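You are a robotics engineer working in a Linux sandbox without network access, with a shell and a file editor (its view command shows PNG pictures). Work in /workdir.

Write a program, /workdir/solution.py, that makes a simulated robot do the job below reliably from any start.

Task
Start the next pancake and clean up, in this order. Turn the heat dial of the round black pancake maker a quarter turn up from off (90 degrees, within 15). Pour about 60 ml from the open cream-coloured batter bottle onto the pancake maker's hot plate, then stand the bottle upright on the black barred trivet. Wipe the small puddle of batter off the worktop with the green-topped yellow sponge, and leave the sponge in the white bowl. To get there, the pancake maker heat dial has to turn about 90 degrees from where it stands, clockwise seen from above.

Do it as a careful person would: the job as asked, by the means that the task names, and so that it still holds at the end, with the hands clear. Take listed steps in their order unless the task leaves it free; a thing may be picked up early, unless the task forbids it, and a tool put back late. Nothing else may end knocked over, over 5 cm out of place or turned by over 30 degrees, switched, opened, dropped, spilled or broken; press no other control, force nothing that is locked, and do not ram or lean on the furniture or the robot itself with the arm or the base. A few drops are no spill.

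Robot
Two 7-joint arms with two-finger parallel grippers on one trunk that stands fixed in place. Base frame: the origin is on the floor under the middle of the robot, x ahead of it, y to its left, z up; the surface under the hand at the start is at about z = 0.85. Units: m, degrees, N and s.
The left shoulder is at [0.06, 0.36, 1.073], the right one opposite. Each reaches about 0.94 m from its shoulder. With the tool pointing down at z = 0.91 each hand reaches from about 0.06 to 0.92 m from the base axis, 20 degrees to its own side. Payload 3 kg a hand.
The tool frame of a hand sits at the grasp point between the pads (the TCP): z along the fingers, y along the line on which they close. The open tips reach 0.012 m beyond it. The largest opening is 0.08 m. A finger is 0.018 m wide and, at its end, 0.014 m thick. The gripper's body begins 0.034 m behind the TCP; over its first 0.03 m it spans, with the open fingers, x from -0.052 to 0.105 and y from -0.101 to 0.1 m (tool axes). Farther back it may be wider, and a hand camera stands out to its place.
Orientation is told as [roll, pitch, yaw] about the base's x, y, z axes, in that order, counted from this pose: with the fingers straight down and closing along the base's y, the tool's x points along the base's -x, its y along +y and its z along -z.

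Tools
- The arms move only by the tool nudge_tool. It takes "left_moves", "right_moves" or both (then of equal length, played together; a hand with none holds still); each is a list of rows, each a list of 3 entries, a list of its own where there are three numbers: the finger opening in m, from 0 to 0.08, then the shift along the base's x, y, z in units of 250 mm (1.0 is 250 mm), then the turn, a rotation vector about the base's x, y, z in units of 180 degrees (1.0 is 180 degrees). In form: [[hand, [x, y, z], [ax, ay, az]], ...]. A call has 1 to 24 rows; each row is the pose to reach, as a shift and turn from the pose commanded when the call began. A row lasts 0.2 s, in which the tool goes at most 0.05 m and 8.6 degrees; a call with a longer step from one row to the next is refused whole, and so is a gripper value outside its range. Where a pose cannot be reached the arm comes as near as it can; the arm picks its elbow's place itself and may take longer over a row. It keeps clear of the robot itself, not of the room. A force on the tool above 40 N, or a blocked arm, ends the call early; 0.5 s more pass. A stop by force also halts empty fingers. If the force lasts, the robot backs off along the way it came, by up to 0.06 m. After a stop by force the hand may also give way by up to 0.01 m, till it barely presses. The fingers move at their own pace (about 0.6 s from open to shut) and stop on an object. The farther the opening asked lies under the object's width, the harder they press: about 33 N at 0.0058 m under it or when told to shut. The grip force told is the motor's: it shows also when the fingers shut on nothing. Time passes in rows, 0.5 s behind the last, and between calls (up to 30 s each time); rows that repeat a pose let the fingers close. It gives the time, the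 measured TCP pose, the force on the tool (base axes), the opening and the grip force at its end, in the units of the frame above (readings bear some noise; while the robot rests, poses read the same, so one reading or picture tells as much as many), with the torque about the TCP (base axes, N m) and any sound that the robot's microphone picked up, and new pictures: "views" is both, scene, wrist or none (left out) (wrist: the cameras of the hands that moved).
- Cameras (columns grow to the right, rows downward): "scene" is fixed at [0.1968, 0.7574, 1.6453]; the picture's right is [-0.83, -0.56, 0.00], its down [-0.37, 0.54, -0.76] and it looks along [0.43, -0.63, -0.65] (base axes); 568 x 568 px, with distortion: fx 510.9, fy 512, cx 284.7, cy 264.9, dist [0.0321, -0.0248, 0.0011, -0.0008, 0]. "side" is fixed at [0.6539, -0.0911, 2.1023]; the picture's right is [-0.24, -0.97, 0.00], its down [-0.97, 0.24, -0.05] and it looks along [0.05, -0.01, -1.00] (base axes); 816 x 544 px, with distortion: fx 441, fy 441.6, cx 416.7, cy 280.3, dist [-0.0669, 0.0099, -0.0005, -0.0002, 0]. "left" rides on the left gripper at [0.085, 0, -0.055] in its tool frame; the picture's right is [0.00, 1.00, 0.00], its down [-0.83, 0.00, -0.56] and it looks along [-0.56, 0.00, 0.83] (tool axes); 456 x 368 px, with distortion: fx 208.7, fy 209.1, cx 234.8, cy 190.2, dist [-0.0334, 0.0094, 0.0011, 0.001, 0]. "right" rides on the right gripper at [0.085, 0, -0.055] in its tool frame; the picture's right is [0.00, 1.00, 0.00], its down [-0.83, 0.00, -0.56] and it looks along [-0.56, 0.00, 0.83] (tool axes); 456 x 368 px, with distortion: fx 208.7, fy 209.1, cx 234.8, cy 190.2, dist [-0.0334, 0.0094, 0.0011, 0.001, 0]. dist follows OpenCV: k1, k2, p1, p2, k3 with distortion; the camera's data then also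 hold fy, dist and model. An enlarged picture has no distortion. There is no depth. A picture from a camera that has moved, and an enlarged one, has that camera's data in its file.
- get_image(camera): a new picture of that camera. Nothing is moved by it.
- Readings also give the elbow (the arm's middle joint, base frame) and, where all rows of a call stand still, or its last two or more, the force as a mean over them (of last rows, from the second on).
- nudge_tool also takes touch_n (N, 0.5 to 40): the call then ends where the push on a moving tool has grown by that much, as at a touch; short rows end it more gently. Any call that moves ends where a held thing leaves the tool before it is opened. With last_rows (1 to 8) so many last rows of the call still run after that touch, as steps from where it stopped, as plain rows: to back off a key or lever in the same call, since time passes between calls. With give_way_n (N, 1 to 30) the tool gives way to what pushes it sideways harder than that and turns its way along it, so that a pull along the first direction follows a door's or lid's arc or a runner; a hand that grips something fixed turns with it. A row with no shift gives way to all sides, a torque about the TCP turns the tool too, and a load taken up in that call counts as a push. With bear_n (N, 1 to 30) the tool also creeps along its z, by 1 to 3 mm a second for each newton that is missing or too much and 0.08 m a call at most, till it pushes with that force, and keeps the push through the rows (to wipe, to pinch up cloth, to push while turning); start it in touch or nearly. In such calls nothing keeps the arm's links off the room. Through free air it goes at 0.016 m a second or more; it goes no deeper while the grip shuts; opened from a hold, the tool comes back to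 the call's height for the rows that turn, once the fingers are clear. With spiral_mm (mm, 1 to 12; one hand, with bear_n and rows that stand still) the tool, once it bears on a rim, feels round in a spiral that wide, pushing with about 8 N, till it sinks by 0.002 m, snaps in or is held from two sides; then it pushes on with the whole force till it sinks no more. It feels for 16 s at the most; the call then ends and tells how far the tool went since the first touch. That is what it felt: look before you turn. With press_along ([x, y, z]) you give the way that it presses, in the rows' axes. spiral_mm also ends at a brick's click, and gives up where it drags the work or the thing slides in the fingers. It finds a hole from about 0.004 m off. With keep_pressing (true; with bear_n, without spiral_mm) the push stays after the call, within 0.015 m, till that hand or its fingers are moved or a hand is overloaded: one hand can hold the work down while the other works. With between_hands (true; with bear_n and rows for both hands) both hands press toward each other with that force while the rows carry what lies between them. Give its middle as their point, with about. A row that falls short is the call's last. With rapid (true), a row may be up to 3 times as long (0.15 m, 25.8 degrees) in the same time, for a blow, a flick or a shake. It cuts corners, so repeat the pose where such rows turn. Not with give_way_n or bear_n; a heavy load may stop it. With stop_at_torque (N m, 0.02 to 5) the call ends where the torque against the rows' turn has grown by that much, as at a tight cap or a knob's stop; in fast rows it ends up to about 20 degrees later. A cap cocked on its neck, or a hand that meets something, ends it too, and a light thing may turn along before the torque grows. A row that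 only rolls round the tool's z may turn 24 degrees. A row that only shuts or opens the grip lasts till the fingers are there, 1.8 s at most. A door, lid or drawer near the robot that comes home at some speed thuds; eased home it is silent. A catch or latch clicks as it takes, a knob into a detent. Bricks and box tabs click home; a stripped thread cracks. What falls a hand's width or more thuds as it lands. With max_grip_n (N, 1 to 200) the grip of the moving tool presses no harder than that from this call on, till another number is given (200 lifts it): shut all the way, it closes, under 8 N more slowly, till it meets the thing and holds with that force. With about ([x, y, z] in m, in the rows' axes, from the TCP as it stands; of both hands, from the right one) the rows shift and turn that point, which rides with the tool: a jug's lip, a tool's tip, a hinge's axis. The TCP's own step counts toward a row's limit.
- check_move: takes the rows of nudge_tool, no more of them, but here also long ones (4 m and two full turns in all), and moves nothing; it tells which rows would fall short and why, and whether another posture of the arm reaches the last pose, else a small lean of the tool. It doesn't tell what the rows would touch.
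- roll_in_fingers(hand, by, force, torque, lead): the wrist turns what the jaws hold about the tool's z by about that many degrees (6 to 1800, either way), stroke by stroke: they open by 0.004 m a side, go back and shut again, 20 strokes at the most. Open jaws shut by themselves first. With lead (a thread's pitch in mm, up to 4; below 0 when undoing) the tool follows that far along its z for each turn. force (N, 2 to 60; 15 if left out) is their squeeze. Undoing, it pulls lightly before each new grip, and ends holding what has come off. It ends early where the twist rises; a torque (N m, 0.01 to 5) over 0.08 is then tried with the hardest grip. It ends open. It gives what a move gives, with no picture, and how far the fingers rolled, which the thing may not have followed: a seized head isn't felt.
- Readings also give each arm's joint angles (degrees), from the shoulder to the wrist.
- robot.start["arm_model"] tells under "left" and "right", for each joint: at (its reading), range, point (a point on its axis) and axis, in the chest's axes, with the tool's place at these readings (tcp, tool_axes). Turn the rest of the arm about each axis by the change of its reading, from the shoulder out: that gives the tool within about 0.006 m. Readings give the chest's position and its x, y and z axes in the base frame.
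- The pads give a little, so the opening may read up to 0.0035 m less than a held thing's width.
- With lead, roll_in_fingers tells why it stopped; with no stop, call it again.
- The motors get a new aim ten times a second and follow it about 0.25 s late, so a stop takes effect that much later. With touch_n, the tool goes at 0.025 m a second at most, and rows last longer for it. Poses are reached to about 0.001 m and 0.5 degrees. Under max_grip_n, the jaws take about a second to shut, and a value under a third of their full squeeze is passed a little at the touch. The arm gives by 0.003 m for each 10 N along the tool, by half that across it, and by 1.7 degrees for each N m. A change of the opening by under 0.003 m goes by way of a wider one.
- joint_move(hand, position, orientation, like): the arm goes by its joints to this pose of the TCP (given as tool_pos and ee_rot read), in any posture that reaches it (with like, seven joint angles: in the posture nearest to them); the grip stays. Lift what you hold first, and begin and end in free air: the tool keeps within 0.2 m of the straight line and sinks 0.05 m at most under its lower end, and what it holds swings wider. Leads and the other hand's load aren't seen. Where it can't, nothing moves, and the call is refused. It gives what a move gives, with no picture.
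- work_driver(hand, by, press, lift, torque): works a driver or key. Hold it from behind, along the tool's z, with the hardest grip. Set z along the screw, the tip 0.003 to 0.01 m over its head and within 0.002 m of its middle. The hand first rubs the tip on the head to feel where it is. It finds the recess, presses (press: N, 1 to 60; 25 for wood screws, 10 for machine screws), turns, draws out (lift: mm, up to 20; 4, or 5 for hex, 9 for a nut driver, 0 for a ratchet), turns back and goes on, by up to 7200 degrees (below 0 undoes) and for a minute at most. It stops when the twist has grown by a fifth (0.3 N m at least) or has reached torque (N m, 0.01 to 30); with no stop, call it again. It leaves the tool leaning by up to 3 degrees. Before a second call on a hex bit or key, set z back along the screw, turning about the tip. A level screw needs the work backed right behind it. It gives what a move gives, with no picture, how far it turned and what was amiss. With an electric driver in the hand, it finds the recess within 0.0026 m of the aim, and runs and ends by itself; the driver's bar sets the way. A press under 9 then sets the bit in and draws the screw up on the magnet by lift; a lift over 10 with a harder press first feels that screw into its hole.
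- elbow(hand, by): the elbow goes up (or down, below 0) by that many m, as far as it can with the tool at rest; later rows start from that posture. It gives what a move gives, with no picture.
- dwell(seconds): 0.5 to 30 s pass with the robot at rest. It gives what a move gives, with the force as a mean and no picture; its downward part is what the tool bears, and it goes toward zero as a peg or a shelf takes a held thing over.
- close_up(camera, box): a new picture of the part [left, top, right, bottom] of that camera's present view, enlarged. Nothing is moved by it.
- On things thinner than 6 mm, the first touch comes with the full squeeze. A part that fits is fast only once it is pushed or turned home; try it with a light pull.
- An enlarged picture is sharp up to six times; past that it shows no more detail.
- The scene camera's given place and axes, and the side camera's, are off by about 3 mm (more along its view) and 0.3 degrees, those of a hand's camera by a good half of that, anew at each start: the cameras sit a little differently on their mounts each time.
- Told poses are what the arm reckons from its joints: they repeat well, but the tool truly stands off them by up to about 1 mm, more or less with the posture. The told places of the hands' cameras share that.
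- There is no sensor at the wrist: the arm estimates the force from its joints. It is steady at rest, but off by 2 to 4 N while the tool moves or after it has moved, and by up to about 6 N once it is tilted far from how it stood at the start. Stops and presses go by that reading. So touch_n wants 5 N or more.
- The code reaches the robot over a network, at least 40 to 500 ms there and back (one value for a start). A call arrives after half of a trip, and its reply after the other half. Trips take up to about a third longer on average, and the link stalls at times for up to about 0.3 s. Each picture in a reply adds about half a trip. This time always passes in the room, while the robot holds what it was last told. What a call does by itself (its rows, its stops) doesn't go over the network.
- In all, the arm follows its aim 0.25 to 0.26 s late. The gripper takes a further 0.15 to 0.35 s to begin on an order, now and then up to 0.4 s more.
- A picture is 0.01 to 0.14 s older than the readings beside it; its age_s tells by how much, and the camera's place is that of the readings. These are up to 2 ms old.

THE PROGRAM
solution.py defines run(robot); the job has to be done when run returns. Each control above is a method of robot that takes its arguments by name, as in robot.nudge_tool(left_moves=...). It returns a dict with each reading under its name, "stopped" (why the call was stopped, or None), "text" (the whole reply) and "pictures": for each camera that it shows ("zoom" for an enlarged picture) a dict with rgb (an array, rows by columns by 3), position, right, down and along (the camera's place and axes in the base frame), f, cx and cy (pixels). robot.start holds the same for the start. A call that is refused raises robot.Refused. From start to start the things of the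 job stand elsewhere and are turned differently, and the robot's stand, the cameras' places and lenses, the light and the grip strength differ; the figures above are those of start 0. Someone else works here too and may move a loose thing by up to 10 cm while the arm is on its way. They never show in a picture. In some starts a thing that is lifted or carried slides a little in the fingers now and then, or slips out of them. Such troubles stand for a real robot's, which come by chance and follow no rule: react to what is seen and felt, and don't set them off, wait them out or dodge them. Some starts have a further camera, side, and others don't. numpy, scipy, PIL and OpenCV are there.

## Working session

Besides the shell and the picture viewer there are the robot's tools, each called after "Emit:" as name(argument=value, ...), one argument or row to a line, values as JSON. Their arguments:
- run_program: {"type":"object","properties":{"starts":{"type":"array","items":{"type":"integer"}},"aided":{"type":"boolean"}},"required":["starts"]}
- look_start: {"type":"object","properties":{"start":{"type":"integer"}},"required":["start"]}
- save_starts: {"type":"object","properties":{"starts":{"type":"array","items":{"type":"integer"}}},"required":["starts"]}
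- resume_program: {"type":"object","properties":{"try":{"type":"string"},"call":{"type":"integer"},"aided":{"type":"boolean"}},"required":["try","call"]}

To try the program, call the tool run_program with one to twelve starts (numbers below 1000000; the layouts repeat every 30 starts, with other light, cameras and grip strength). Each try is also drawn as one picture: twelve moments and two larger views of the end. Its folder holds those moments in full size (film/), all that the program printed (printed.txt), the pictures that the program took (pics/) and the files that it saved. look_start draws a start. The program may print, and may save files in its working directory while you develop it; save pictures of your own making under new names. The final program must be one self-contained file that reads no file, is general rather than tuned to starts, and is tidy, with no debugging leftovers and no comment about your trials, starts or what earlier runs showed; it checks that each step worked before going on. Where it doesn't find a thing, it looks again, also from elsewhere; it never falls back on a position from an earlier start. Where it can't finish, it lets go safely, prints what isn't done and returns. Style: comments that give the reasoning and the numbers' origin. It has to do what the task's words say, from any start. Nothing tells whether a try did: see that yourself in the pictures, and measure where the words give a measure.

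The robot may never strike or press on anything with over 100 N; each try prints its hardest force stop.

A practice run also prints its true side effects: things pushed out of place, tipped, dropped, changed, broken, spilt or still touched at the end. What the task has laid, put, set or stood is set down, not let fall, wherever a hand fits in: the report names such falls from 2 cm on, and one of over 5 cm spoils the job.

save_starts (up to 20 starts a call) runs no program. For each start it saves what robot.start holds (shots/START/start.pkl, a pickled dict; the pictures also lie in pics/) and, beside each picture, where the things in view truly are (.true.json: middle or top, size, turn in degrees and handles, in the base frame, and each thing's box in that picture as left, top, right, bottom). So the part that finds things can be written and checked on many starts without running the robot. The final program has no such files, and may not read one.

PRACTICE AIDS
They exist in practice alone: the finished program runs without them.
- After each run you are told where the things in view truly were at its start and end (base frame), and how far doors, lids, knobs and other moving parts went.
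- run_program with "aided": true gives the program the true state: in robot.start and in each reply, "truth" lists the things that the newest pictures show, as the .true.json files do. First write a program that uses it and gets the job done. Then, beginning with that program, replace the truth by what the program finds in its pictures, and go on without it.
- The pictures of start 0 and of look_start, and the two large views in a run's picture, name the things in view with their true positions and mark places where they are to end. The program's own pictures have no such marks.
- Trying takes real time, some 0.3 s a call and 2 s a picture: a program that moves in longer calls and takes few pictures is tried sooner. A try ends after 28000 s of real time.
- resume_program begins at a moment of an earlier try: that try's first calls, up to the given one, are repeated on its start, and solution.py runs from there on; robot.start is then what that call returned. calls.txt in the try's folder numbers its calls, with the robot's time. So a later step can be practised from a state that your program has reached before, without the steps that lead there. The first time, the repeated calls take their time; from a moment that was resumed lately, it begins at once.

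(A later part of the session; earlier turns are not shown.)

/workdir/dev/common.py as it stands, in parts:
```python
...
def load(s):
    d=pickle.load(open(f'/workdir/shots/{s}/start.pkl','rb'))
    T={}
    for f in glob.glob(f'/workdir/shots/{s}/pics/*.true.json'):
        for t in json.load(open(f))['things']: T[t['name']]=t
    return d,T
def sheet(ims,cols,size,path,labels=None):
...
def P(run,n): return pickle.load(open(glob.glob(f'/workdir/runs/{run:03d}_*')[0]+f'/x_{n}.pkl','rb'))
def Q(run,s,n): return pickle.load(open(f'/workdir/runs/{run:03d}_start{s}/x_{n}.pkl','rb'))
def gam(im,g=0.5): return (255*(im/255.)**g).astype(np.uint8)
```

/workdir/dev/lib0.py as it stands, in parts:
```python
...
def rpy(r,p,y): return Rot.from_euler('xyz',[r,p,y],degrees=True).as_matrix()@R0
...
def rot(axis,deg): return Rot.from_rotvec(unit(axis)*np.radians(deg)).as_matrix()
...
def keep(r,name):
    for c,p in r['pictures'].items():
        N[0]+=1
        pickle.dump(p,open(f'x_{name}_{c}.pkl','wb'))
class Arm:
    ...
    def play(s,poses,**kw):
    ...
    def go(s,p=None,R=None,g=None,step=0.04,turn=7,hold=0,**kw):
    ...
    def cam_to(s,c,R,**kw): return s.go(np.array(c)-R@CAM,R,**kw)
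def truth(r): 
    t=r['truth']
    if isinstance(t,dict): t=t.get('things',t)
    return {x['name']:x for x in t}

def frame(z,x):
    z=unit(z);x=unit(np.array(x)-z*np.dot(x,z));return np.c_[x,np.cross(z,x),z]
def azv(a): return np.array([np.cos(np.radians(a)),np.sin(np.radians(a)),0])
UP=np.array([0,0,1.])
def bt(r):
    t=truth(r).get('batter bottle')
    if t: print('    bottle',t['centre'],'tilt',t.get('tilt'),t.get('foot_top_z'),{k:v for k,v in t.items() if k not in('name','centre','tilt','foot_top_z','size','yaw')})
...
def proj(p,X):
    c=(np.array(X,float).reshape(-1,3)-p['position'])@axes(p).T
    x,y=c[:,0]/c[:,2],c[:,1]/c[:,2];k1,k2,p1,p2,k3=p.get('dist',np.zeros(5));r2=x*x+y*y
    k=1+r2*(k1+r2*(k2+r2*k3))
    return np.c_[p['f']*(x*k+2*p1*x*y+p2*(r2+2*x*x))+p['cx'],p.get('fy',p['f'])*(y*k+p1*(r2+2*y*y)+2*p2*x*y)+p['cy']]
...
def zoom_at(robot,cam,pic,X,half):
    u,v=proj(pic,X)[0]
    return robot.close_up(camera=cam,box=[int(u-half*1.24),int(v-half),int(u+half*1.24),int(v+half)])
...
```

View /workdir/view/a.png

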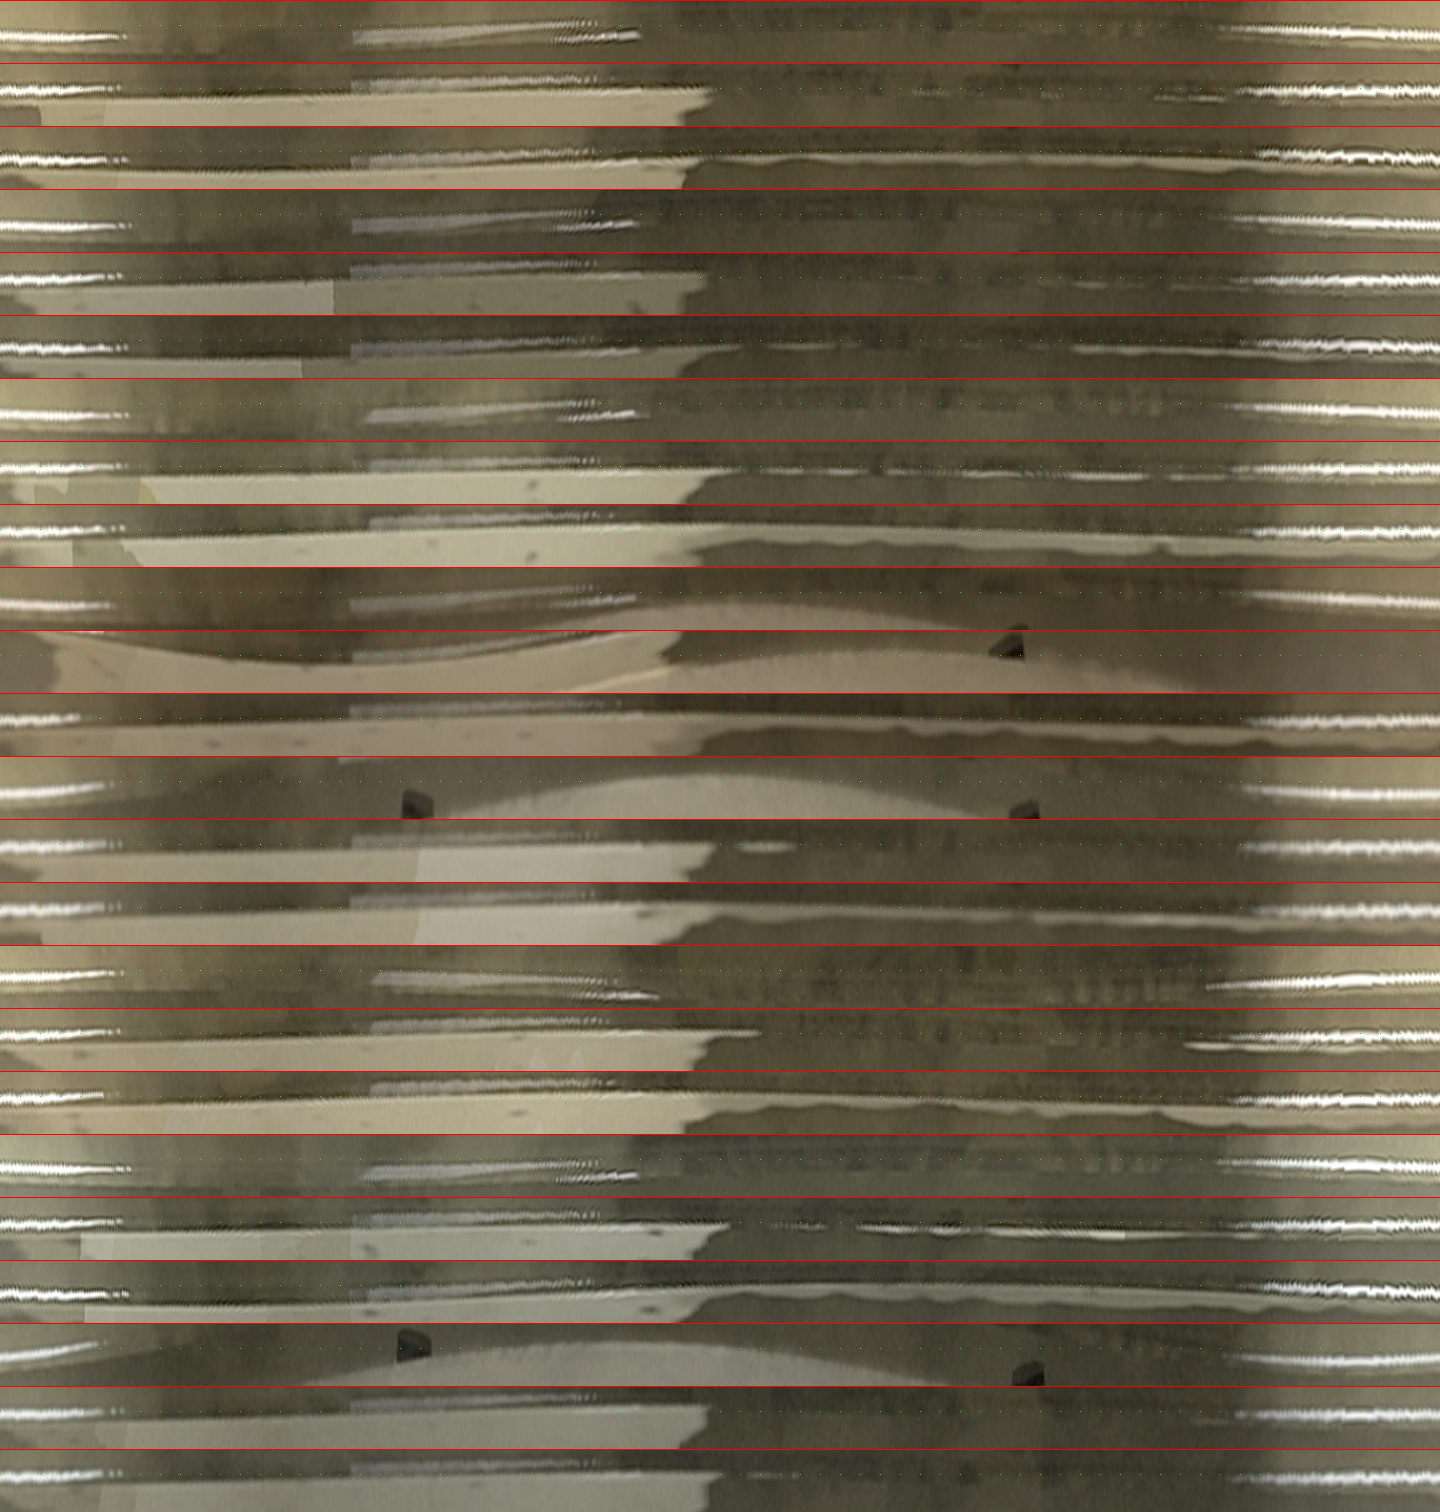

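```bash
cd /workdir/dev; cat > lev.py <<'E'
import numpy as np, cv2
from scipy import ndimage as ndi
from scipy.optimize import least_squares
SPOKES=np.c_[np.cos(np.radians(np.arange(0,360,2))),np.sin(np.radians(np.arange(0,360,2)))]
def polar(image,centre,radii):
    uv=(np.asarray(centre)+radii[:,None,None]*SPOKES).astype(np.float32)
    return cv2.remap(image,uv,None,cv2.INTER_LINEAR,borderMode=cv2.BORDER_REPLICATE)
def fit_circle(pts,guess,scale):
    f=least_squares(lambda c:np.linalg.norm(pts-c[:2],axis=1)-c[2],guess,loss='cauchy',f_scale=scale)
    return f.x,np.abs(f.fun)<2*scale
def best_circle(image,centre,span,step,radii,cap):
    best=(-9,)
    for du in np.arange(-span,span+.01,step):
        for dv in np.arange(-span,span+.01,step):
            c=centre+[du,dv];P=polar(image,c,radii)
            s=np.clip(np.nan_to_num(P[4:]-P[:-4]),-cap/4,cap).mean(1);i=s.argmax()
            if s[i]>best[0]: best=(s[i],c[0],c[1],radii[i+2])
    return np.array(best[1:]),best[0]
def level(p,dbg=None):
    g=np.log(cv2.GaussianBlur(p['rgb'][...,1:].mean(2).astype(np.float32),(0,0),0.8)+10)
    f=p['f'];h,w=g.shape
    neck,s0=best_circle(g,np.array([w/2,h/2]),42,3,np.arange(f*.019/.10,f*.019/.068),0.25)
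    for k in range(2):
        rr=neck[2]+np.arange(-5,5.01,.25);P=ndi.uniform_filter1d(polar(g,neck[:2],rr),3,axis=1,mode='wrap');D=P[8:]-P[:-8]
        ok=(P[-1]-P[0]>0.1)&(D.max(0)>0.05)
        neck,inl=fit_circle(neck[:2]+(rr[4:-4][D.argmax(0)][:,None]*SPOKES)[ok],neck,0.5)
    dn=f*.019/neck[2]
    A=np.array([p['right'],p['down'],p['along']]);v=A@[0,0,-1.];nadir=np.array([p['cx'],p['cy']])+f*v[:2]/v[2]
    mid=nadir+(neck[:2]-nadir)*dn/(dn+.125)
    V,U=np.indices(g.shape);gm=np.where(np.hypot(U-neck[0],V-neck[1])<neck[2]-4,g,np.nan).astype(np.float32)
    ring,s1=best_circle(gm,mid,14,2,np.arange(f*.041/(dn+.17),f*.041/(dn+.10)),0.15)
    for k in range(3):
        px=ring[2]/41
        rr=ring[2]+px*np.arange(-3,3.01,.05);P=ndi.uniform_filter1d(polar(g,ring[:2],rr),3,axis=1,mode='wrap')
        seen=np.isfinite(polar(gm,ring[:2],rr[[90]])[0])
        out=np.isfinite(polar(gm,ring[:2],rr[[110]])[0])
        inner=P[10:25].mean(0);outer=P[90:110].min(0)
        film=out&(outer-inner>0.22)
        # film edge: outermost half-way crossing
        low=P[35:90].min(0);below=P[35:90]<(np.log((np.exp(low)+np.exp(outer))/2))
        edge=rr[89-below[::-1].argmax(0)]
        top=P[35:85].max(0);glint=seen&~film&(top-np.maximum(inner,P[85:92].mean(0))>0.15)
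        # a glint's inner flank is 0.9 mm inside the wall, that of a thin film at the wall
        peak=rr[35+P[35:85].argmax(0)]
        C=polar(p['rgb'].astype(np.float32),ring[:2],rr);blue=np.log(C[...,2]+5)-np.log(C[...,0]+5);blue=ndi.uniform_filter(blue,(9,5),mode='wrap')
        white=blue[35+P[35:85].argmax(0),np.arange(len(SPOKES))]-blue[10:25].mean(0)
        if film.sum()>20: glint&=ndi.minimum_filter1d(top,5,mode='wrap')>np.median(outer[film])+0.05
        r=np.where(film,edge,peak+0.55*px);ok=film|glint
        ring,inl=fit_circle(ring[:2]+(r[:,None]*SPOKES)[ok],ring,0.6)
    if dbg is not None:
        im=cv2.resize(polar(p['rgb'],ring[:2],rr),None,fx=8,fy=.5,interpolation=cv2.INTER_LINEAR)
        for j in np.where(ok)[0]: im[int(np.clip((r[j]-rr[0])/px*10,0,59)),j*8+3:j*8+5]=(255,0,0) if film[j] else (0,0,255)
        im[0]=0,255,0;dbg.append(im)
    return f*.041/ring[2]-dn,dn,film.sum(),glint.sum(),inl.sum(),s0,s1,ring[:2]-mid
E
cat > a5.py <<'E'
from common import *
from lev import *
import time
S=[30,60,90,120,150,180,210,240]
dbg=[]
for s in S:
    out=[]
    for n in ['l0','l1','l2']:
        p=Q(11,s,n+'_zoom');t=time.time()
        o=level(p,dbg);out.append(o[0]);print(s,n,[np.round(x,4).tolist() for x in o],round(p['position'][2]-o[1],4),round(time.time()-t,2))
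    print(s,'dV',np.round((np.array(out[1:])-out[0])*5281,1))
cv2.imwrite('/workdir/view/a.png',gam(np.vstack(dbg),0.7)[...,::-1])
E
python a5.py
```

```text
30 l0 [0.1216, 0.0759, 10, 81, 79, 0.22699999809265137, 0.0989999994635582, [1.545, -2.0604]] 1.1405 0.51
30 l1 [0.1385, 0.0763, 92, 27, 104, 0.1915999948978424, 0.13079999387264252, [0.1998, 0.9373]] 1.1408 0.32
30 l2 [0.1438, 0.076, 92, 23, 102, 0.17550000548362732, 0.13230000436306, [1.5096, 1.3285]] 1.1408 0.48
30 dV [ 89.3 117.3]
60 l0 [0.1214, 0.0778, 9, 80, 75, 0.22030000388622284, 0.10769999772310257, [1.4298, 0.074]] 1.1394 0.44
60 l1 [0.1352, 0.078, 87, 26, 87, 0.164900004863739, 0.12269999831914902, [-0.7188, -2.2141]] 1.139 0.27
60 l2 [0.1416, 0.0788, 91, 26, 94, 0.16910000145435333, 0.13519999384880066, [0.4497, -0.7063]] 1.1391 0.33
60 dV [ 73.2 106.7]
90 l0 [0.1215, 0.0759, 8, 80, 78, 0.22910000383853912, 0.0966000035405159, [2.4244, -1.9324]] 1.1401 0.31
90 l1 [0.1255, 0.0965, 0, 0, 0, 0.22599999606609344, 0.04800000041723251, [4.0, 2.0]] 1.1197 0.28
90 l2 [0.1386, 0.0766, 108, 24, 129, 0.20059999823570251, 0.14720000326633453, [1.1942, 1.0719]] 1.1399 0.28
90 dV [21.2 90.7]
120 l0 [0.1216, 0.0845, 0, 58, 58, 0.22380000352859497, 0.08420000225305557, [1.0887, -4.0897]] 1.1327 0.34
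120 l1 [0.1324, 0.0843, 94, 26, 116, 0.1956000030040741, 0.12359999865293503, [-0.2944, -1.5015]] 1.1326 0.32
120 l2 [0.1409, 0.0844, 115, 25, 138, 0.1915999948978424, 0.14959999918937683, [-0.1239, -3.1681]] 1.1323 0.32
120 dV [ 56.9 101.9]
150 l0 [0.1218, 0.0798, 8, 80, 77, 0.22519999742507935, 0.10209999978542328, [3.1726, -0.2784]] 1.1364 0.54
150 l1 [0.1369, 0.0805, 100, 24, 113, 0.19169999659061432, 0.1264999955892563, [2.0974, -0.7632]] 1.136 0.57
150 l2 [0.1433, 0.08, 115, 23, 135, 0.1648000031709671, 0.14959999918937683, [2.4683, -1.3198]] 1.1364 0.45
150 dV [ 79.8 113.5]
180 l0 [0.1221, 0.0764, 19, 81, 75, 0.2303999960422516, 0.09459999948740005, [-1.1554, -3.171]] 1.1419 0.35
180 l1 [0.1336, 0.0778, 92, 28, 116, 0.1965000033378601, 0.1151999980211258, [-2.3849, 0.2072]] 1.1406 0.39
180 l2 [0.1395, 0.0774, 96, 27, 120, 0.21060000360012054, 0.14499999582767487, [-2.0429, -2.0181]] 1.1409 0.53
180 dV [60.8 92.1]
210 l0 [0.1219, 0.0761, 2, 83, 70, 0.2282000035047531, 0.09769999980926514, [0.9596, -0.6171]] 1.1402 0.31
210 l1 [0.1347, 0.0782, 91, 28, 112, 0.20909999310970306, 0.13590000569820404, [1.0695, 0.0043]] 1.1401 0.49
210 l2 [0.1399, 0.0766, 93, 29, 117, 0.20000000298023224, 0.14830000698566437, [0.387, -3.4944]] 1.1404 0.29
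210 dV [67.7 95.4]
240 l0 [0.1216, 0.0817, 20, 79, 87, 0.22619999945163727, 0.10660000145435333, [0.3934, -0.0754]] 1.1361 0.36
240 l1 [0.1309, 0.0819, 87, 30, 108, 0.2134999930858612, 0.13269999623298645, [0.0264, 0.2712]] 1.1358 0.44
240 l2 [0.1367, 0.0815, 86, 30, 112, 0.20489999651908875, 0.12189999967813492, [-0.7989, 0.5546]] 1.1363 0.37
240 dV [49.4 80. ]
```

View /workdir/view/a.png

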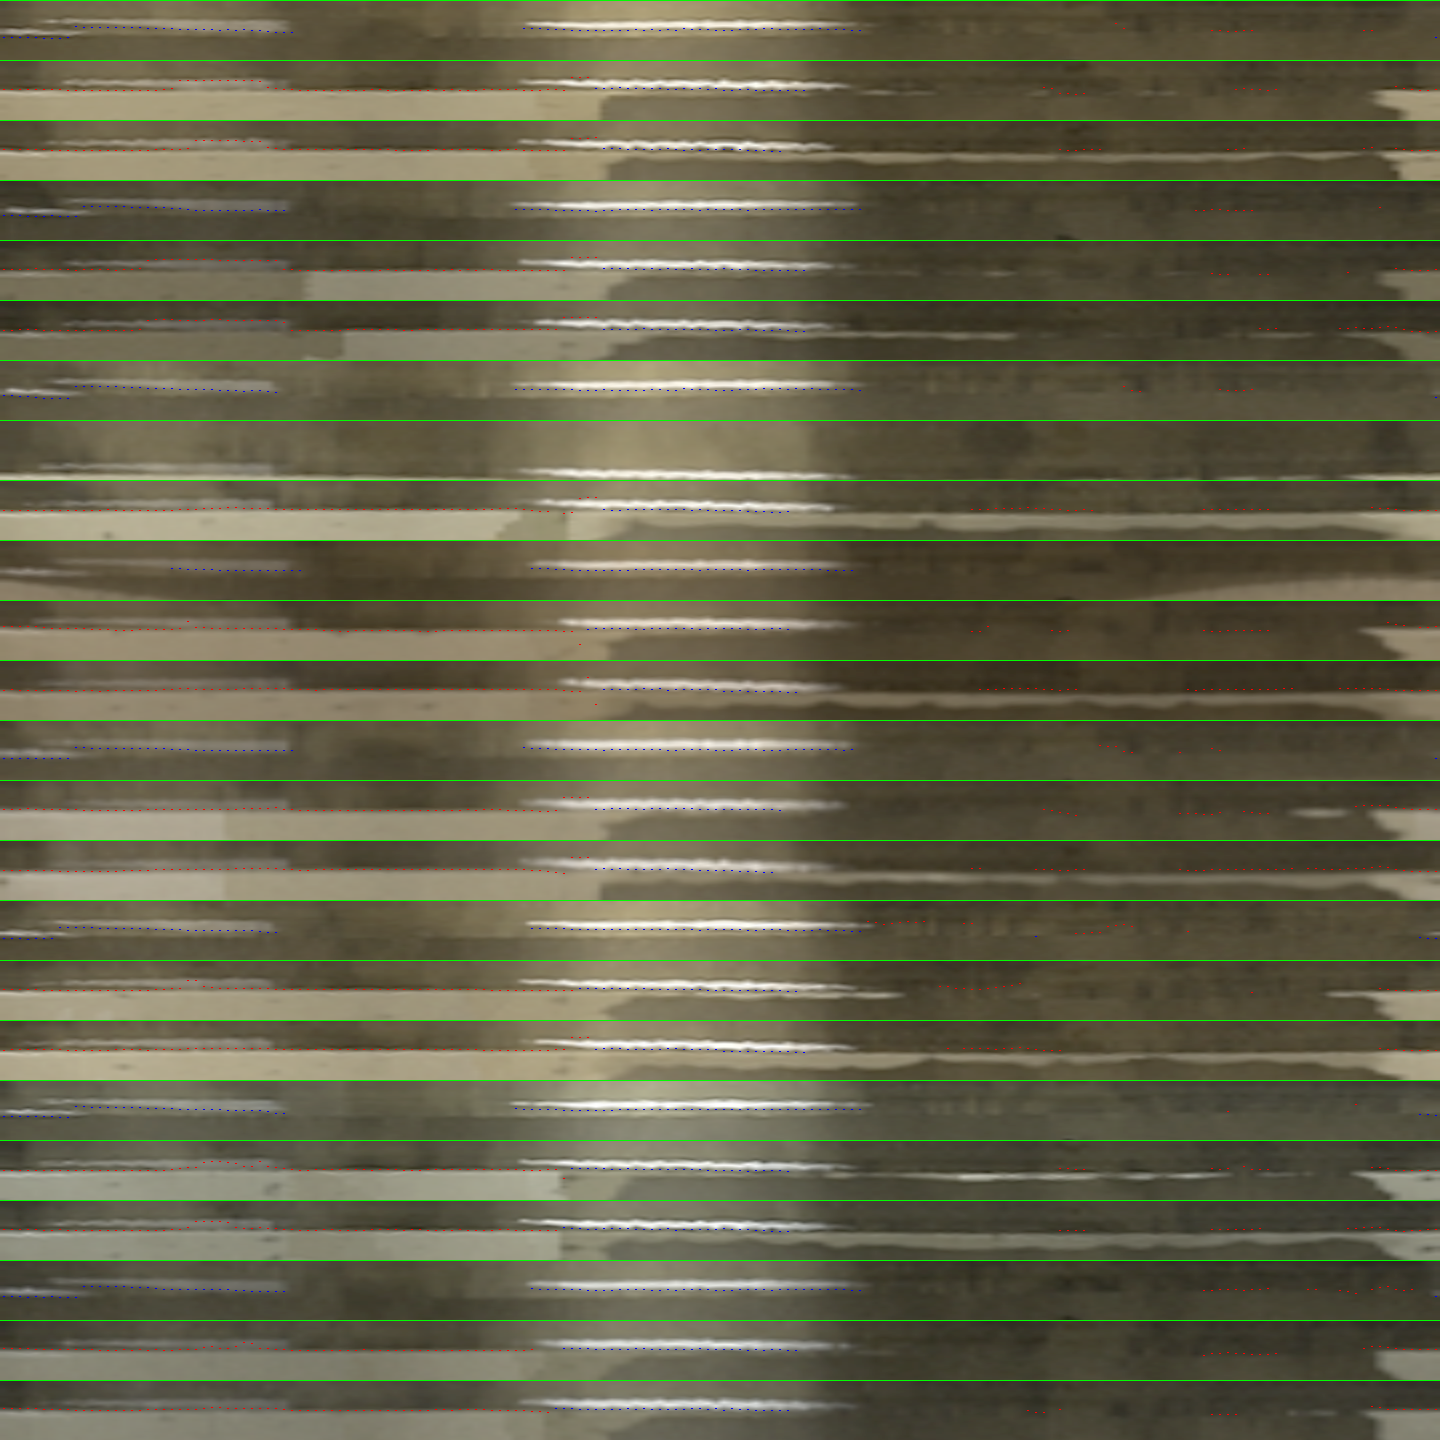

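```bash
cd /workdir/dev; cat > e9.py <<'E'
def run(robot):
    rng=np.random.default_rng(int(robot.start['left_tool_pos'][0]*1e4))
    NH=int(rng.integers(6,20))
    L=Arm(robot,'left');A=Arm(robot,'right')
    RL=rpy(0,34,70)
    pc=np.array([0.5,0.03,0.85]);watch=pc+[0,0.2,0.36]
    L.cam_to(watch+[0,0.2,0],RL,g=0.08)
    c=np.array([0.541,0.017,0.945])
    z=azv(-25);R=frame(z,UP)
    A.go([0.5,-0.15,1.2],rpy(0,0,110))
    A.go(c-z*0.08+UP*0.2,R,0.08)
    r=A.go(c-z*0.08,views='wrist');keep(r,'pre');bt(r)
    c[:2]=truth(r)['batter bottle']['centre'][:2]
    A.go(c-z*0.07)
    r=A.go(c-z*0.022,step=0.01)
    r=A.go(g=0,hold=2)
    r=A.go(A.p+UP*0.06,step=0.015,views='wrist');keep(r,'held');bt(r)
    az=0;z=azv(az);R=frame(z,UP);dd=azv(az+90)
    def pose(th):
        p=pc-dd*0.135-z*0.03;p[2]=0.98
        return p,rot(z,-th)@R
    r=A.go(*pose(0),step=0.025,views='wrist');bt(r)
    m=np.array(truth(r)['batter bottle']['centre'])+UP*0.106
    def level(n):
        L.cam_to(m+UP*0.11,RL)
        r=L.cam_to(m+UP*0.056,RL,views='wrist')
        r=zoom_at(robot,'left',r['pictures']['left'],m,60);keep(r,n)
    level('l0');L.cam_to(watch,RL)
    A.play([(*pose(a),0) for a in np.r_[5:81:5,83,85]])
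    print('# hold rows',NH)
    A.play([(*pose(a),0) for a in np.r_[87,89,90.5,[91.5]*NH,88,82]])
    A.play([(*pose(a),0) for a in np.r_[76:0:-6,0]])
    r=robot.get_image(camera='left');keep(r,'l1e')
    level('l1')
    robot.dwell(seconds=10)
    level('l2')
    print('\n'*2500)
E
cat lib0.py e9.py > ../solution.py
```

```text
(no output)
```

Emit:
run_program(
  starts=[30,60,90],
  aided=true,
)

```text
start 30: the program ran to its end; ended at 64 s after 24 calls; force stops 0; side effects: spilled 72 ml or g; batter is still touched; sponge was laid on the spill, not wiped over it; something was spilt; picture: runs/012_start30/film.png
truly, at the start (base frame, m): pancake maker heat dial middle [0.506, 0.342, 0.894], turned to 0.0 degrees (shut 0.0, open 180.0); batter bottle middle [0.541, 0.017, 0.956], turned -113.0 degrees; pancake maker middle [0.659, 0.295, 0.883], turned 163.0 degrees; trivet middle [0.447, -0.428, 0.859], turned 113.0 degrees; sponge middle [0.447, -0.233, 0.866]; cereal bowl middle [0.909, -0.358, 0.884], turned 102.0 degrees
truly, at the end (base frame, m): pancake maker heat dial middle [0.506, 0.342, 0.894], turned to 0.0 degrees (shut 0.0, open 180.0); batter bottle middle [0.492, -0.105, 0.99], turned -88.0 degrees; pancake maker middle [0.659, 0.295, 0.883], turned 163.0 degrees; trivet middle [0.447, -0.428, 0.859], turned 113.0 degrees; sponge middle [0.447, -0.233, 0.866]; cereal bowl middle [0.909, -0.358, 0.884], turned 102.0 degrees; pancake middle [0.756, -0.1, 0.86]; dinner plate middle [0.755, -0.1, 0.861], turned 180.0 degrees; pancake maker plug middle [0.365, 0.0, 0.632], turned -90.0 degrees; pancake maker cord middle [0.356, 0.142, 0.656]
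truly, parts that move: pancake maker heat dial turns from 0 (shut) to 180 (open) degrees: 0 at the start, 0 to 0 on the way, 0 at the end

start 60: the program ran to its end; ended at 62 s after 24 calls; force stops 0; side effects: spilled 54 ml or g; batter is still touched; sponge was laid on the spill, not wiped over it; something was spilt; picture: runs/012_start60/film.png
truly, at the start (base frame, m): pancake maker heat dial middle [0.506, 0.342, 0.894], turned to 0.0 degrees (shut 0.0, open 180.0); batter bottle middle [0.541, 0.017, 0.956], turned -113.0 degrees; pancake maker middle [0.659, 0.295, 0.883], turned 163.0 degrees; trivet middle [0.447, -0.428, 0.859], turned 113.0 degrees; sponge middle [0.447, -0.233, 0.866]; cereal bowl middle [0.909, -0.358, 0.884], turned 102.0 degrees
truly, at the end (base frame, m): pancake maker heat dial middle [0.506, 0.342, 0.894], turned to 0.0 degrees (shut 0.0, open 180.0); batter bottle middle [0.492, -0.105, 0.991], turned -87.0 degrees; pancake maker middle [0.659, 0.295, 0.883], turned 163.0 degrees; trivet middle [0.447, -0.428, 0.859], turned 113.0 degrees; sponge middle [0.447, -0.233, 0.866]; cereal bowl middle [0.909, -0.358, 0.884], turned 102.0 degrees; pancake middle [0.756, -0.1, 0.86]; dinner plate middle [0.755, -0.1, 0.861], turned 180.0 degrees; pancake maker plug middle [0.365, 0.0, 0.632], turned -90.0 degrees; pancake maker cord middle [0.356, 0.142, 0.656]
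truly, parts that move: pancake maker heat dial turns from 0 (shut) to 180 (open) degrees: 0 at the start, 0 to 0 on the way, 0 at the end

start 90: the program ran to its end; ended at 55 s after 24 calls; force stops 0; side effects: spilled 37 ml or g; batter is still touched; sponge was laid on the spill, not wiped over it; something was spilt; picture: runs/012_start90/film.png
truly, at the start (base frame, m): pancake maker heat dial middle [0.506, 0.342, 0.894], turned to 0.0 degrees (shut 0.0, open 180.0); batter bottle middle [0.541, 0.017, 0.956], turned -113.0 degrees; pancake maker middle [0.659, 0.295, 0.883], turned 163.0 degrees; trivet middle [0.447, -0.428, 0.859], turned 113.0 degrees; sponge middle [0.447, -0.233, 0.866]; cereal bowl middle [0.909, -0.358, 0.884], turned 102.0 degrees; pancake middle [0.756, -0.1, 0.86]; dinner plate middle [0.755, -0.1, 0.861], turned 180.0 degrees
truly, at the end (base frame, m): pancake maker heat dial middle [0.506, 0.342, 0.894], turned to 0.0 degrees (shut 0.0, open 180.0); batter bottle middle [0.492, -0.105, 0.991], turned -88.0 degrees; pancake maker middle [0.659, 0.295, 0.883], turned 163.0 degrees; trivet middle [0.447, -0.428, 0.859], turned 113.0 degrees; sponge middle [0.447, -0.233, 0.866]; cereal bowl middle [0.909, -0.358, 0.884], turned 102.0 degrees; pancake middle [0.756, -0.1, 0.86]; dinner plate middle [0.755, -0.1, 0.861], turned 180.0 degrees; pancake maker plug middle [0.365, 0.0, 0.632], turned -90.0 degrees; pancake maker cord middle [0.356, 0.142, 0.656]
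truly, parts that move: pancake maker heat dial turns from 0 (shut) to 180 (open) degrees: 0 at the start, 0 to 0 on the way, 0 at the end
```

```bash
cd /workdir/dev; grep -h '^#' ../runs/012_*/printed.txt; sed -e 's/S=\[30.*/S=[30,60,90]/; s/Q(11/Q(12/' a5.py > a6.py; cat >> a6.py <<'E'
sheet([gam(Q(12,s,n)['rgb'],0.7) for s in S for n in ['l0_zoom','l1_zoom','l2_zoom','l1e_left']],4,(456,373),'/workdir/view/b.png')
E
python a6.py; cat ../runs/012_start30/calls.txt | cut -c1-150 | tail -14
```

```text
# hold rows 17
# hold rows 11
# hold rows 6
30 l0 [0.1227, 0.0722, 1, 83, 77, 0.20810000598430634, 0.08259999752044678, [-0.9988, -1.6668]] 1.0804 0.64
30 l1 [0.1355, 0.0726, 83, 26, 109, 0.19419999420642853, 0.11739999800920486, [-2.0925, -1.0863]] 1.0802 0.65
30 l2 [0.1387, 0.0731, 62, 36, 74, 0.17890000343322754, 0.10480000078678131, [-4.1081, 0.3304]] 1.0799 0.66
30 dV [68.  84.8]
60 l0 [0.122, 0.0745, 12, 73, 70, 0.1979999989271164, 0.0892999991774559, [2.7047, -1.1138]] 1.0797 0.48
60 l1 [0.1249, 0.0958, 0, 0, 0, 0.1639000028371811, 0.04129999876022339, [0.0, 4.0]] 1.0576 0.32
60 l2 [0.1322, 0.0745, 70, 36, 87, 0.1673000007867813, 0.10000000149011612, [1.6512, -0.6629]] 1.0789 0.27
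60 dV [15.  53.6]
90 l0 [0.122, 0.072, 9, 81, 66, 0.2079000025987625, 0.09769999980926514, [0.6895, -1.7485]] 1.0808 0.27
90 l1 [0.1291, 0.0728, 103, 23, 115, 0.18539999425411224, 0.12290000170469284, [0.0671, -0.6777]] 1.0807 0.28
90 l2 [0.1289, 0.0734, 96, 35, 109, 0.18320000171661377, 0.1103999987244606, [0.4276, -0.7069]] 1.0804 0.36
90 dV [37.5 36.3]
11 27.5 s nudge_tool
12 27.8 s close_up
13 30.6 s nudge_tool
14 35.0 s nudge_tool
15 40.1 s nudge_tool
16 43.7 s nudge_tool
17 44.0 s get_image
18 47.5 s nudge_tool
19 49.4 s nudge_tool
20 49.8 s close_up
21 60.7 s dwell
22 61.9 s nudge_tool
23 63.0 s nudge_tool
24 63.5 s close_up
```

View /workdir/view/b.png

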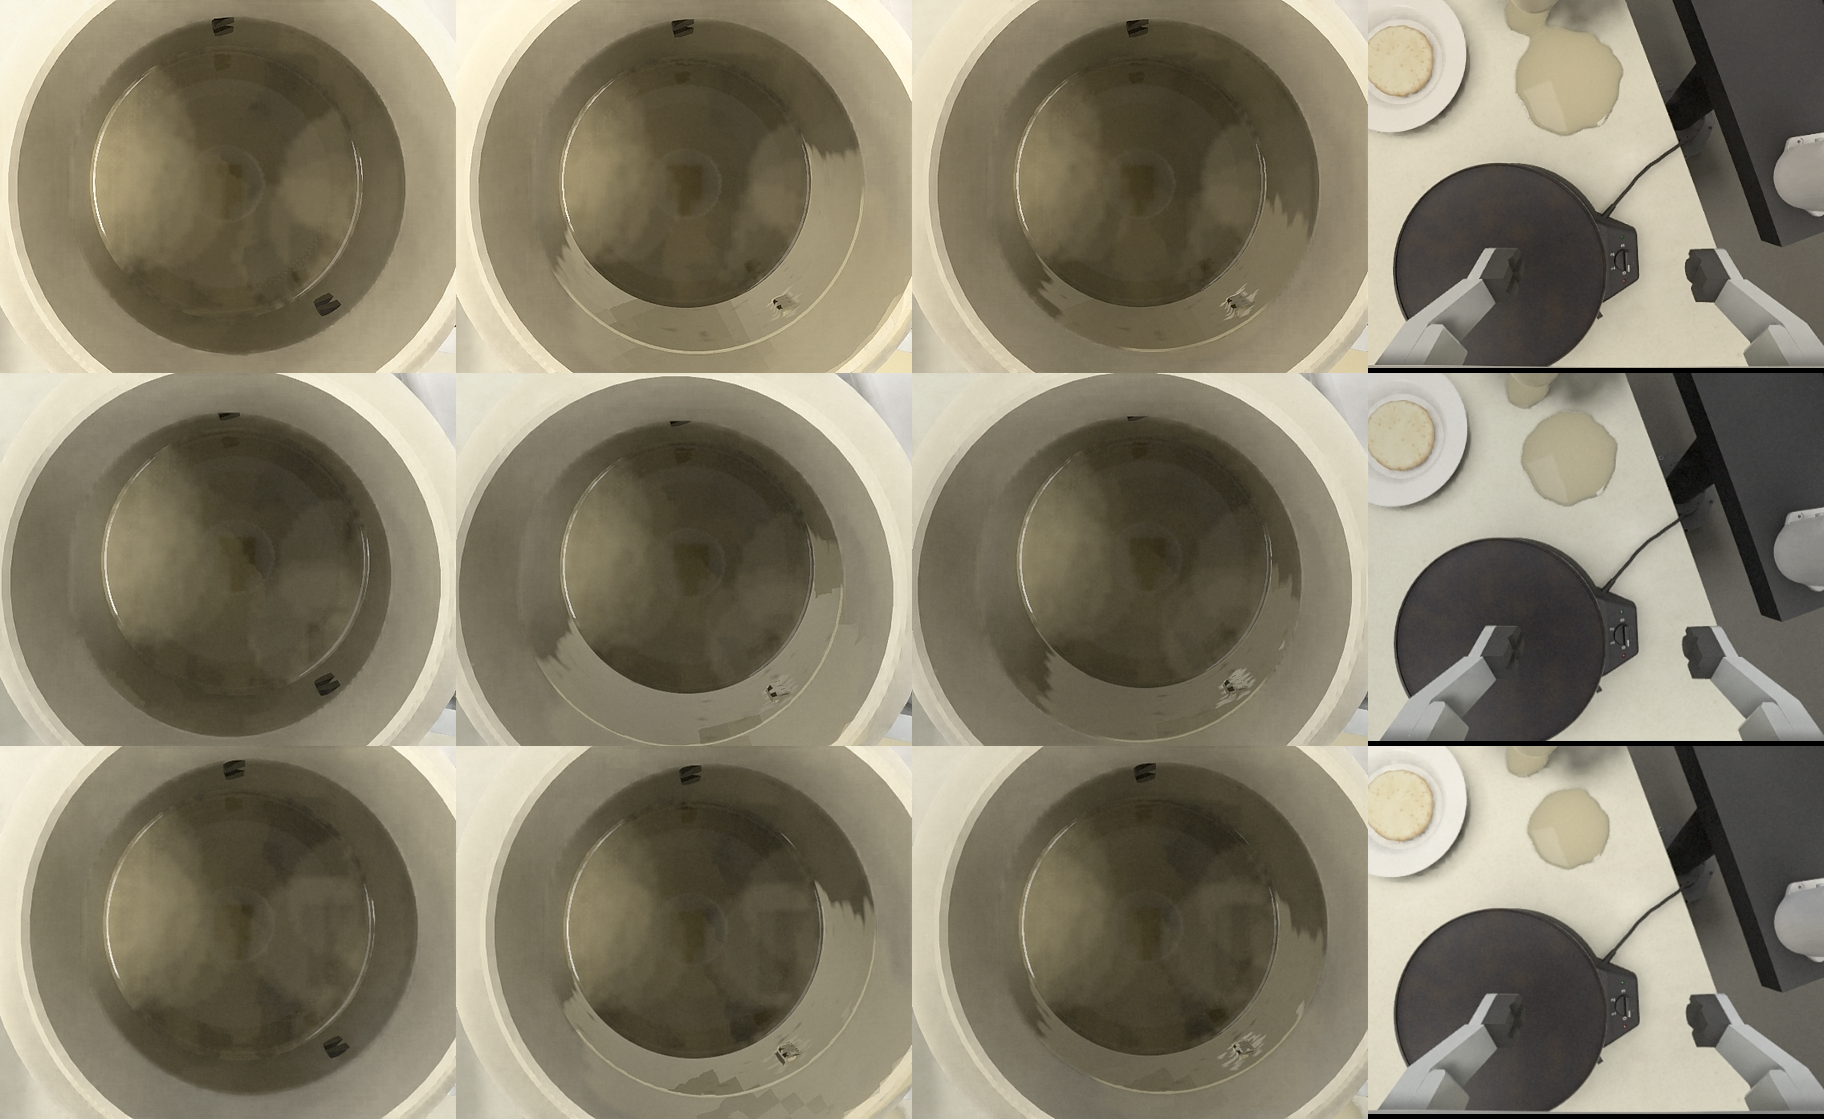

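```bash
cd /workdir/dev; cat > a7.py <<'E'
from common import *
import lib0
ims=[]
for s in range(30):
    d,T=load(s);p=d['pictures']['side']
    xs=np.arange(1.1,0.2,-0.004);ys=np.arange(0.65,-0.8,-0.004)
    Y,X=np.meshgrid(ys,xs)
    uv=lib0.proj(p,np.c_[X.ravel(),Y.ravel(),np.full(X.size,0.85)]).astype(np.float32).reshape(*X.shape,2)
    ims.append(cv2.remap(p['rgb'],uv,None,cv2.INTER_LINEAR))
    print(s,' '.join(f"{k}:{np.round(T[n]['centre'][:2],2).tolist()}" for k,n in [('mk','pancake maker'),('bo','batter bottle'),('tr','trivet'),('sp','sponge'),('bw','cereal bowl')] if n in T),T['sponge'].get('yaw'),d['chest position'])
sheet(ims,5,(363,225),'/workdir/view/a.png',list(range(30)))
E
python a7.py
```

```text
0 mk:[0.66, 0.3] bo:[0.54, 0.02] tr:[0.45, -0.43] sp:[0.45, -0.23] bw:[0.91, -0.36] None [0.0001, 0.0001, 1.073]
1 mk:[0.66, 0.34] bo:[0.4, -0.02] tr:[0.43, -0.35] sp:[0.78, -0.24] bw:[0.77, -0.44] None [0.0001, 0.0001, 1.073]
2 mk:[0.76, 0.24] bo:[0.5, -0.08] tr:[0.56, -0.42] sp:[0.69, -0.25] bw:[0.81, -0.5] None [-0.0, -0.0001, 1.0729]
3 mk:[0.71, 0.34] bo:[0.45, 0.05] tr:[0.5, -0.35] sp:[0.64, -0.15] bw:[0.9, -0.32] None [0.0001, 0.0001, 1.0727]
4 mk:[0.71, 0.3] bo:[0.49, -0.0] tr:[0.5, -0.36] sp:[0.64, -0.2] bw:[0.88, -0.41] None [-0.0, 0.0001, 1.0729]
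5 mk:[0.71, 0.3] bo:[0.48, -0.01] tr:[0.49, -0.38] sp:[0.64, -0.2] bw:[0.9, -0.43] None [0.0001, -0.0, 1.073]
6 mk:[0.76, 0.24] bo:[0.48, -0.14] tr:[0.54, -0.5] sp:[0.57, -0.3] bw:[0.77, -0.46] None [0.0001, 0.0, 1.073]
7 mk:[0.71, 0.3] bo:[0.44, 0.0] tr:[0.51, -0.41] sp:[0.5, -0.22] bw:[0.9, -0.34] None [0.0002, -0.0001, 1.0732]
8 mk:[0.76, 0.24] bo:[0.48, -0.08] tr:[0.56, -0.35] sp:[0.69, -0.25] bw:[0.83, -0.5] None [-0.0002, -0.0001, 1.073]
9 mk:[0.71, 0.3] bo:[0.47, 0.01] tr:[0.51, -0.45] sp:[0.5, -0.24] bw:[0.91, -0.43] None [0.0002, -0.0001, 1.0729]
10 mk:[0.66, 0.34] bo:[0.39, -0.02] tr:[0.45, -0.4] sp:[0.59, -0.15] bw:[0.83, -0.34] None [-0.0001, -0.0001, 1.0729]
11 mk:[0.76, 0.3] bo:[0.52, -0.03] tr:[0.58, -0.48] sp:[0.6, -0.26] bw:[0.93, -0.42] None [-0.0002, -0.0001, 1.0729]
12 mk:[0.66, 0.3] bo:[0.41, -0.08] tr:[0.45, -0.36] sp:[0.64, -0.37] bw:[0.89, -0.41] None [-0.0, -0.0, 1.0729]
13 mk:[0.61, 0.4] bo:[0.35, -0.12] tr:[0.42, -0.34] sp:[0.54, -0.1] bw:[0.76, -0.25] None [-0.0, 0.0001, 1.073]
14 mk:[0.71, 0.3] bo:[0.49, -0.01] tr:[0.52, -0.37] sp:[0.64, -0.2] bw:[0.85, -0.39] None [-0.0001, -0.0002, 1.073]
15 mk:[0.71, 0.34] bo:[0.51, 0.05] tr:[0.5, -0.32] sp:[0.64, -0.15] bw:[0.79, -0.4] None [-0.0, -0.0001, 1.0731]
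16 mk:[0.66, 0.34] bo:[0.4, -0.04] tr:[0.44, -0.37] sp:[0.65, -0.28] bw:[0.81, -0.32] None [-0.0, -0.0001, 1.073]
17 mk:[0.66, 0.3] bo:[0.4, -0.04] tr:[0.48, -0.36] sp:[0.59, -0.2] bw:[0.68, -0.42] None [-0.0001, -0.0, 1.0732]
18 mk:[0.71, 0.34] bo:[0.61, 0.08] tr:[0.5, -0.4] sp:[0.47, -0.21] bw:[0.73, -0.39] None [0.0, 0.0, 1.0729]
19 mk:[0.71, 0.3] bo:[0.44, -0.14] tr:[0.51, -0.3] sp:[0.64, -0.2] bw:[0.73, -0.38] None [0.0001, -0.0, 1.0732]
20 mk:[0.71, 0.24] bo:[0.47, -0.03] tr:[0.59, -0.46] sp:[0.52, -0.26] bw:[0.85, -0.47] None [0.0001, -0.0, 1.0731]
21 mk:[0.66, 0.3] bo:[0.56, 0.01] tr:[0.45, -0.37] sp:[0.59, -0.2] bw:[0.77, -0.48] None [-0.0, -0.0001, 1.0728]
22 mk:[0.66, 0.3] bo:[0.53, 0.02] tr:[0.49, -0.48] sp:[0.71, -0.33] bw:[0.89, -0.35] None [-0.0, -0.0, 1.073]
23 mk:[0.76, 0.3] bo:[0.64, 0.01] tr:[0.55, -0.44] sp:[0.69, -0.2] bw:[0.85, -0.36] None [-0.0001, -0.0001, 1.073]
24 mk:[0.71, 0.3] bo:[0.45, -0.01] tr:[0.49, -0.44] sp:[0.48, -0.25] bw:[0.92, -0.43] None [-0.0001, -0.0003, 1.073]
25 mk:[0.76, 0.3] bo:[0.5, -0.08] tr:[0.55, -0.55] sp:[0.62, -0.22] bw:[0.86, -0.46] None [-0.0002, 0.0001, 1.0731]
26 mk:[0.71, 0.24] bo:[0.46, -0.07] tr:[0.53, -0.4] sp:[0.45, -0.26] bw:[0.72, -0.52] None [0.0001, -0.0, 1.073]
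27 mk:[0.71, 0.3] bo:[0.44, -0.04] tr:[0.53, -0.5] sp:[0.47, -0.16] bw:[0.83, -0.37] None [0.0, -0.0, 1.0729]
28 mk:[0.71, 0.24] bo:[0.48, -0.05] tr:[0.49, -0.53] sp:[0.54, -0.33] bw:[0.73, -0.48] None [-0.0001, 0.0001, 1.073]
29 mk:[0.61, 0.4] bo:[0.37, 0.07] tr:[0.42, -0.39] sp:[0.54, -0.1] bw:[0.85, -0.24] None [-0.0, 0.0, 1.0732]
```

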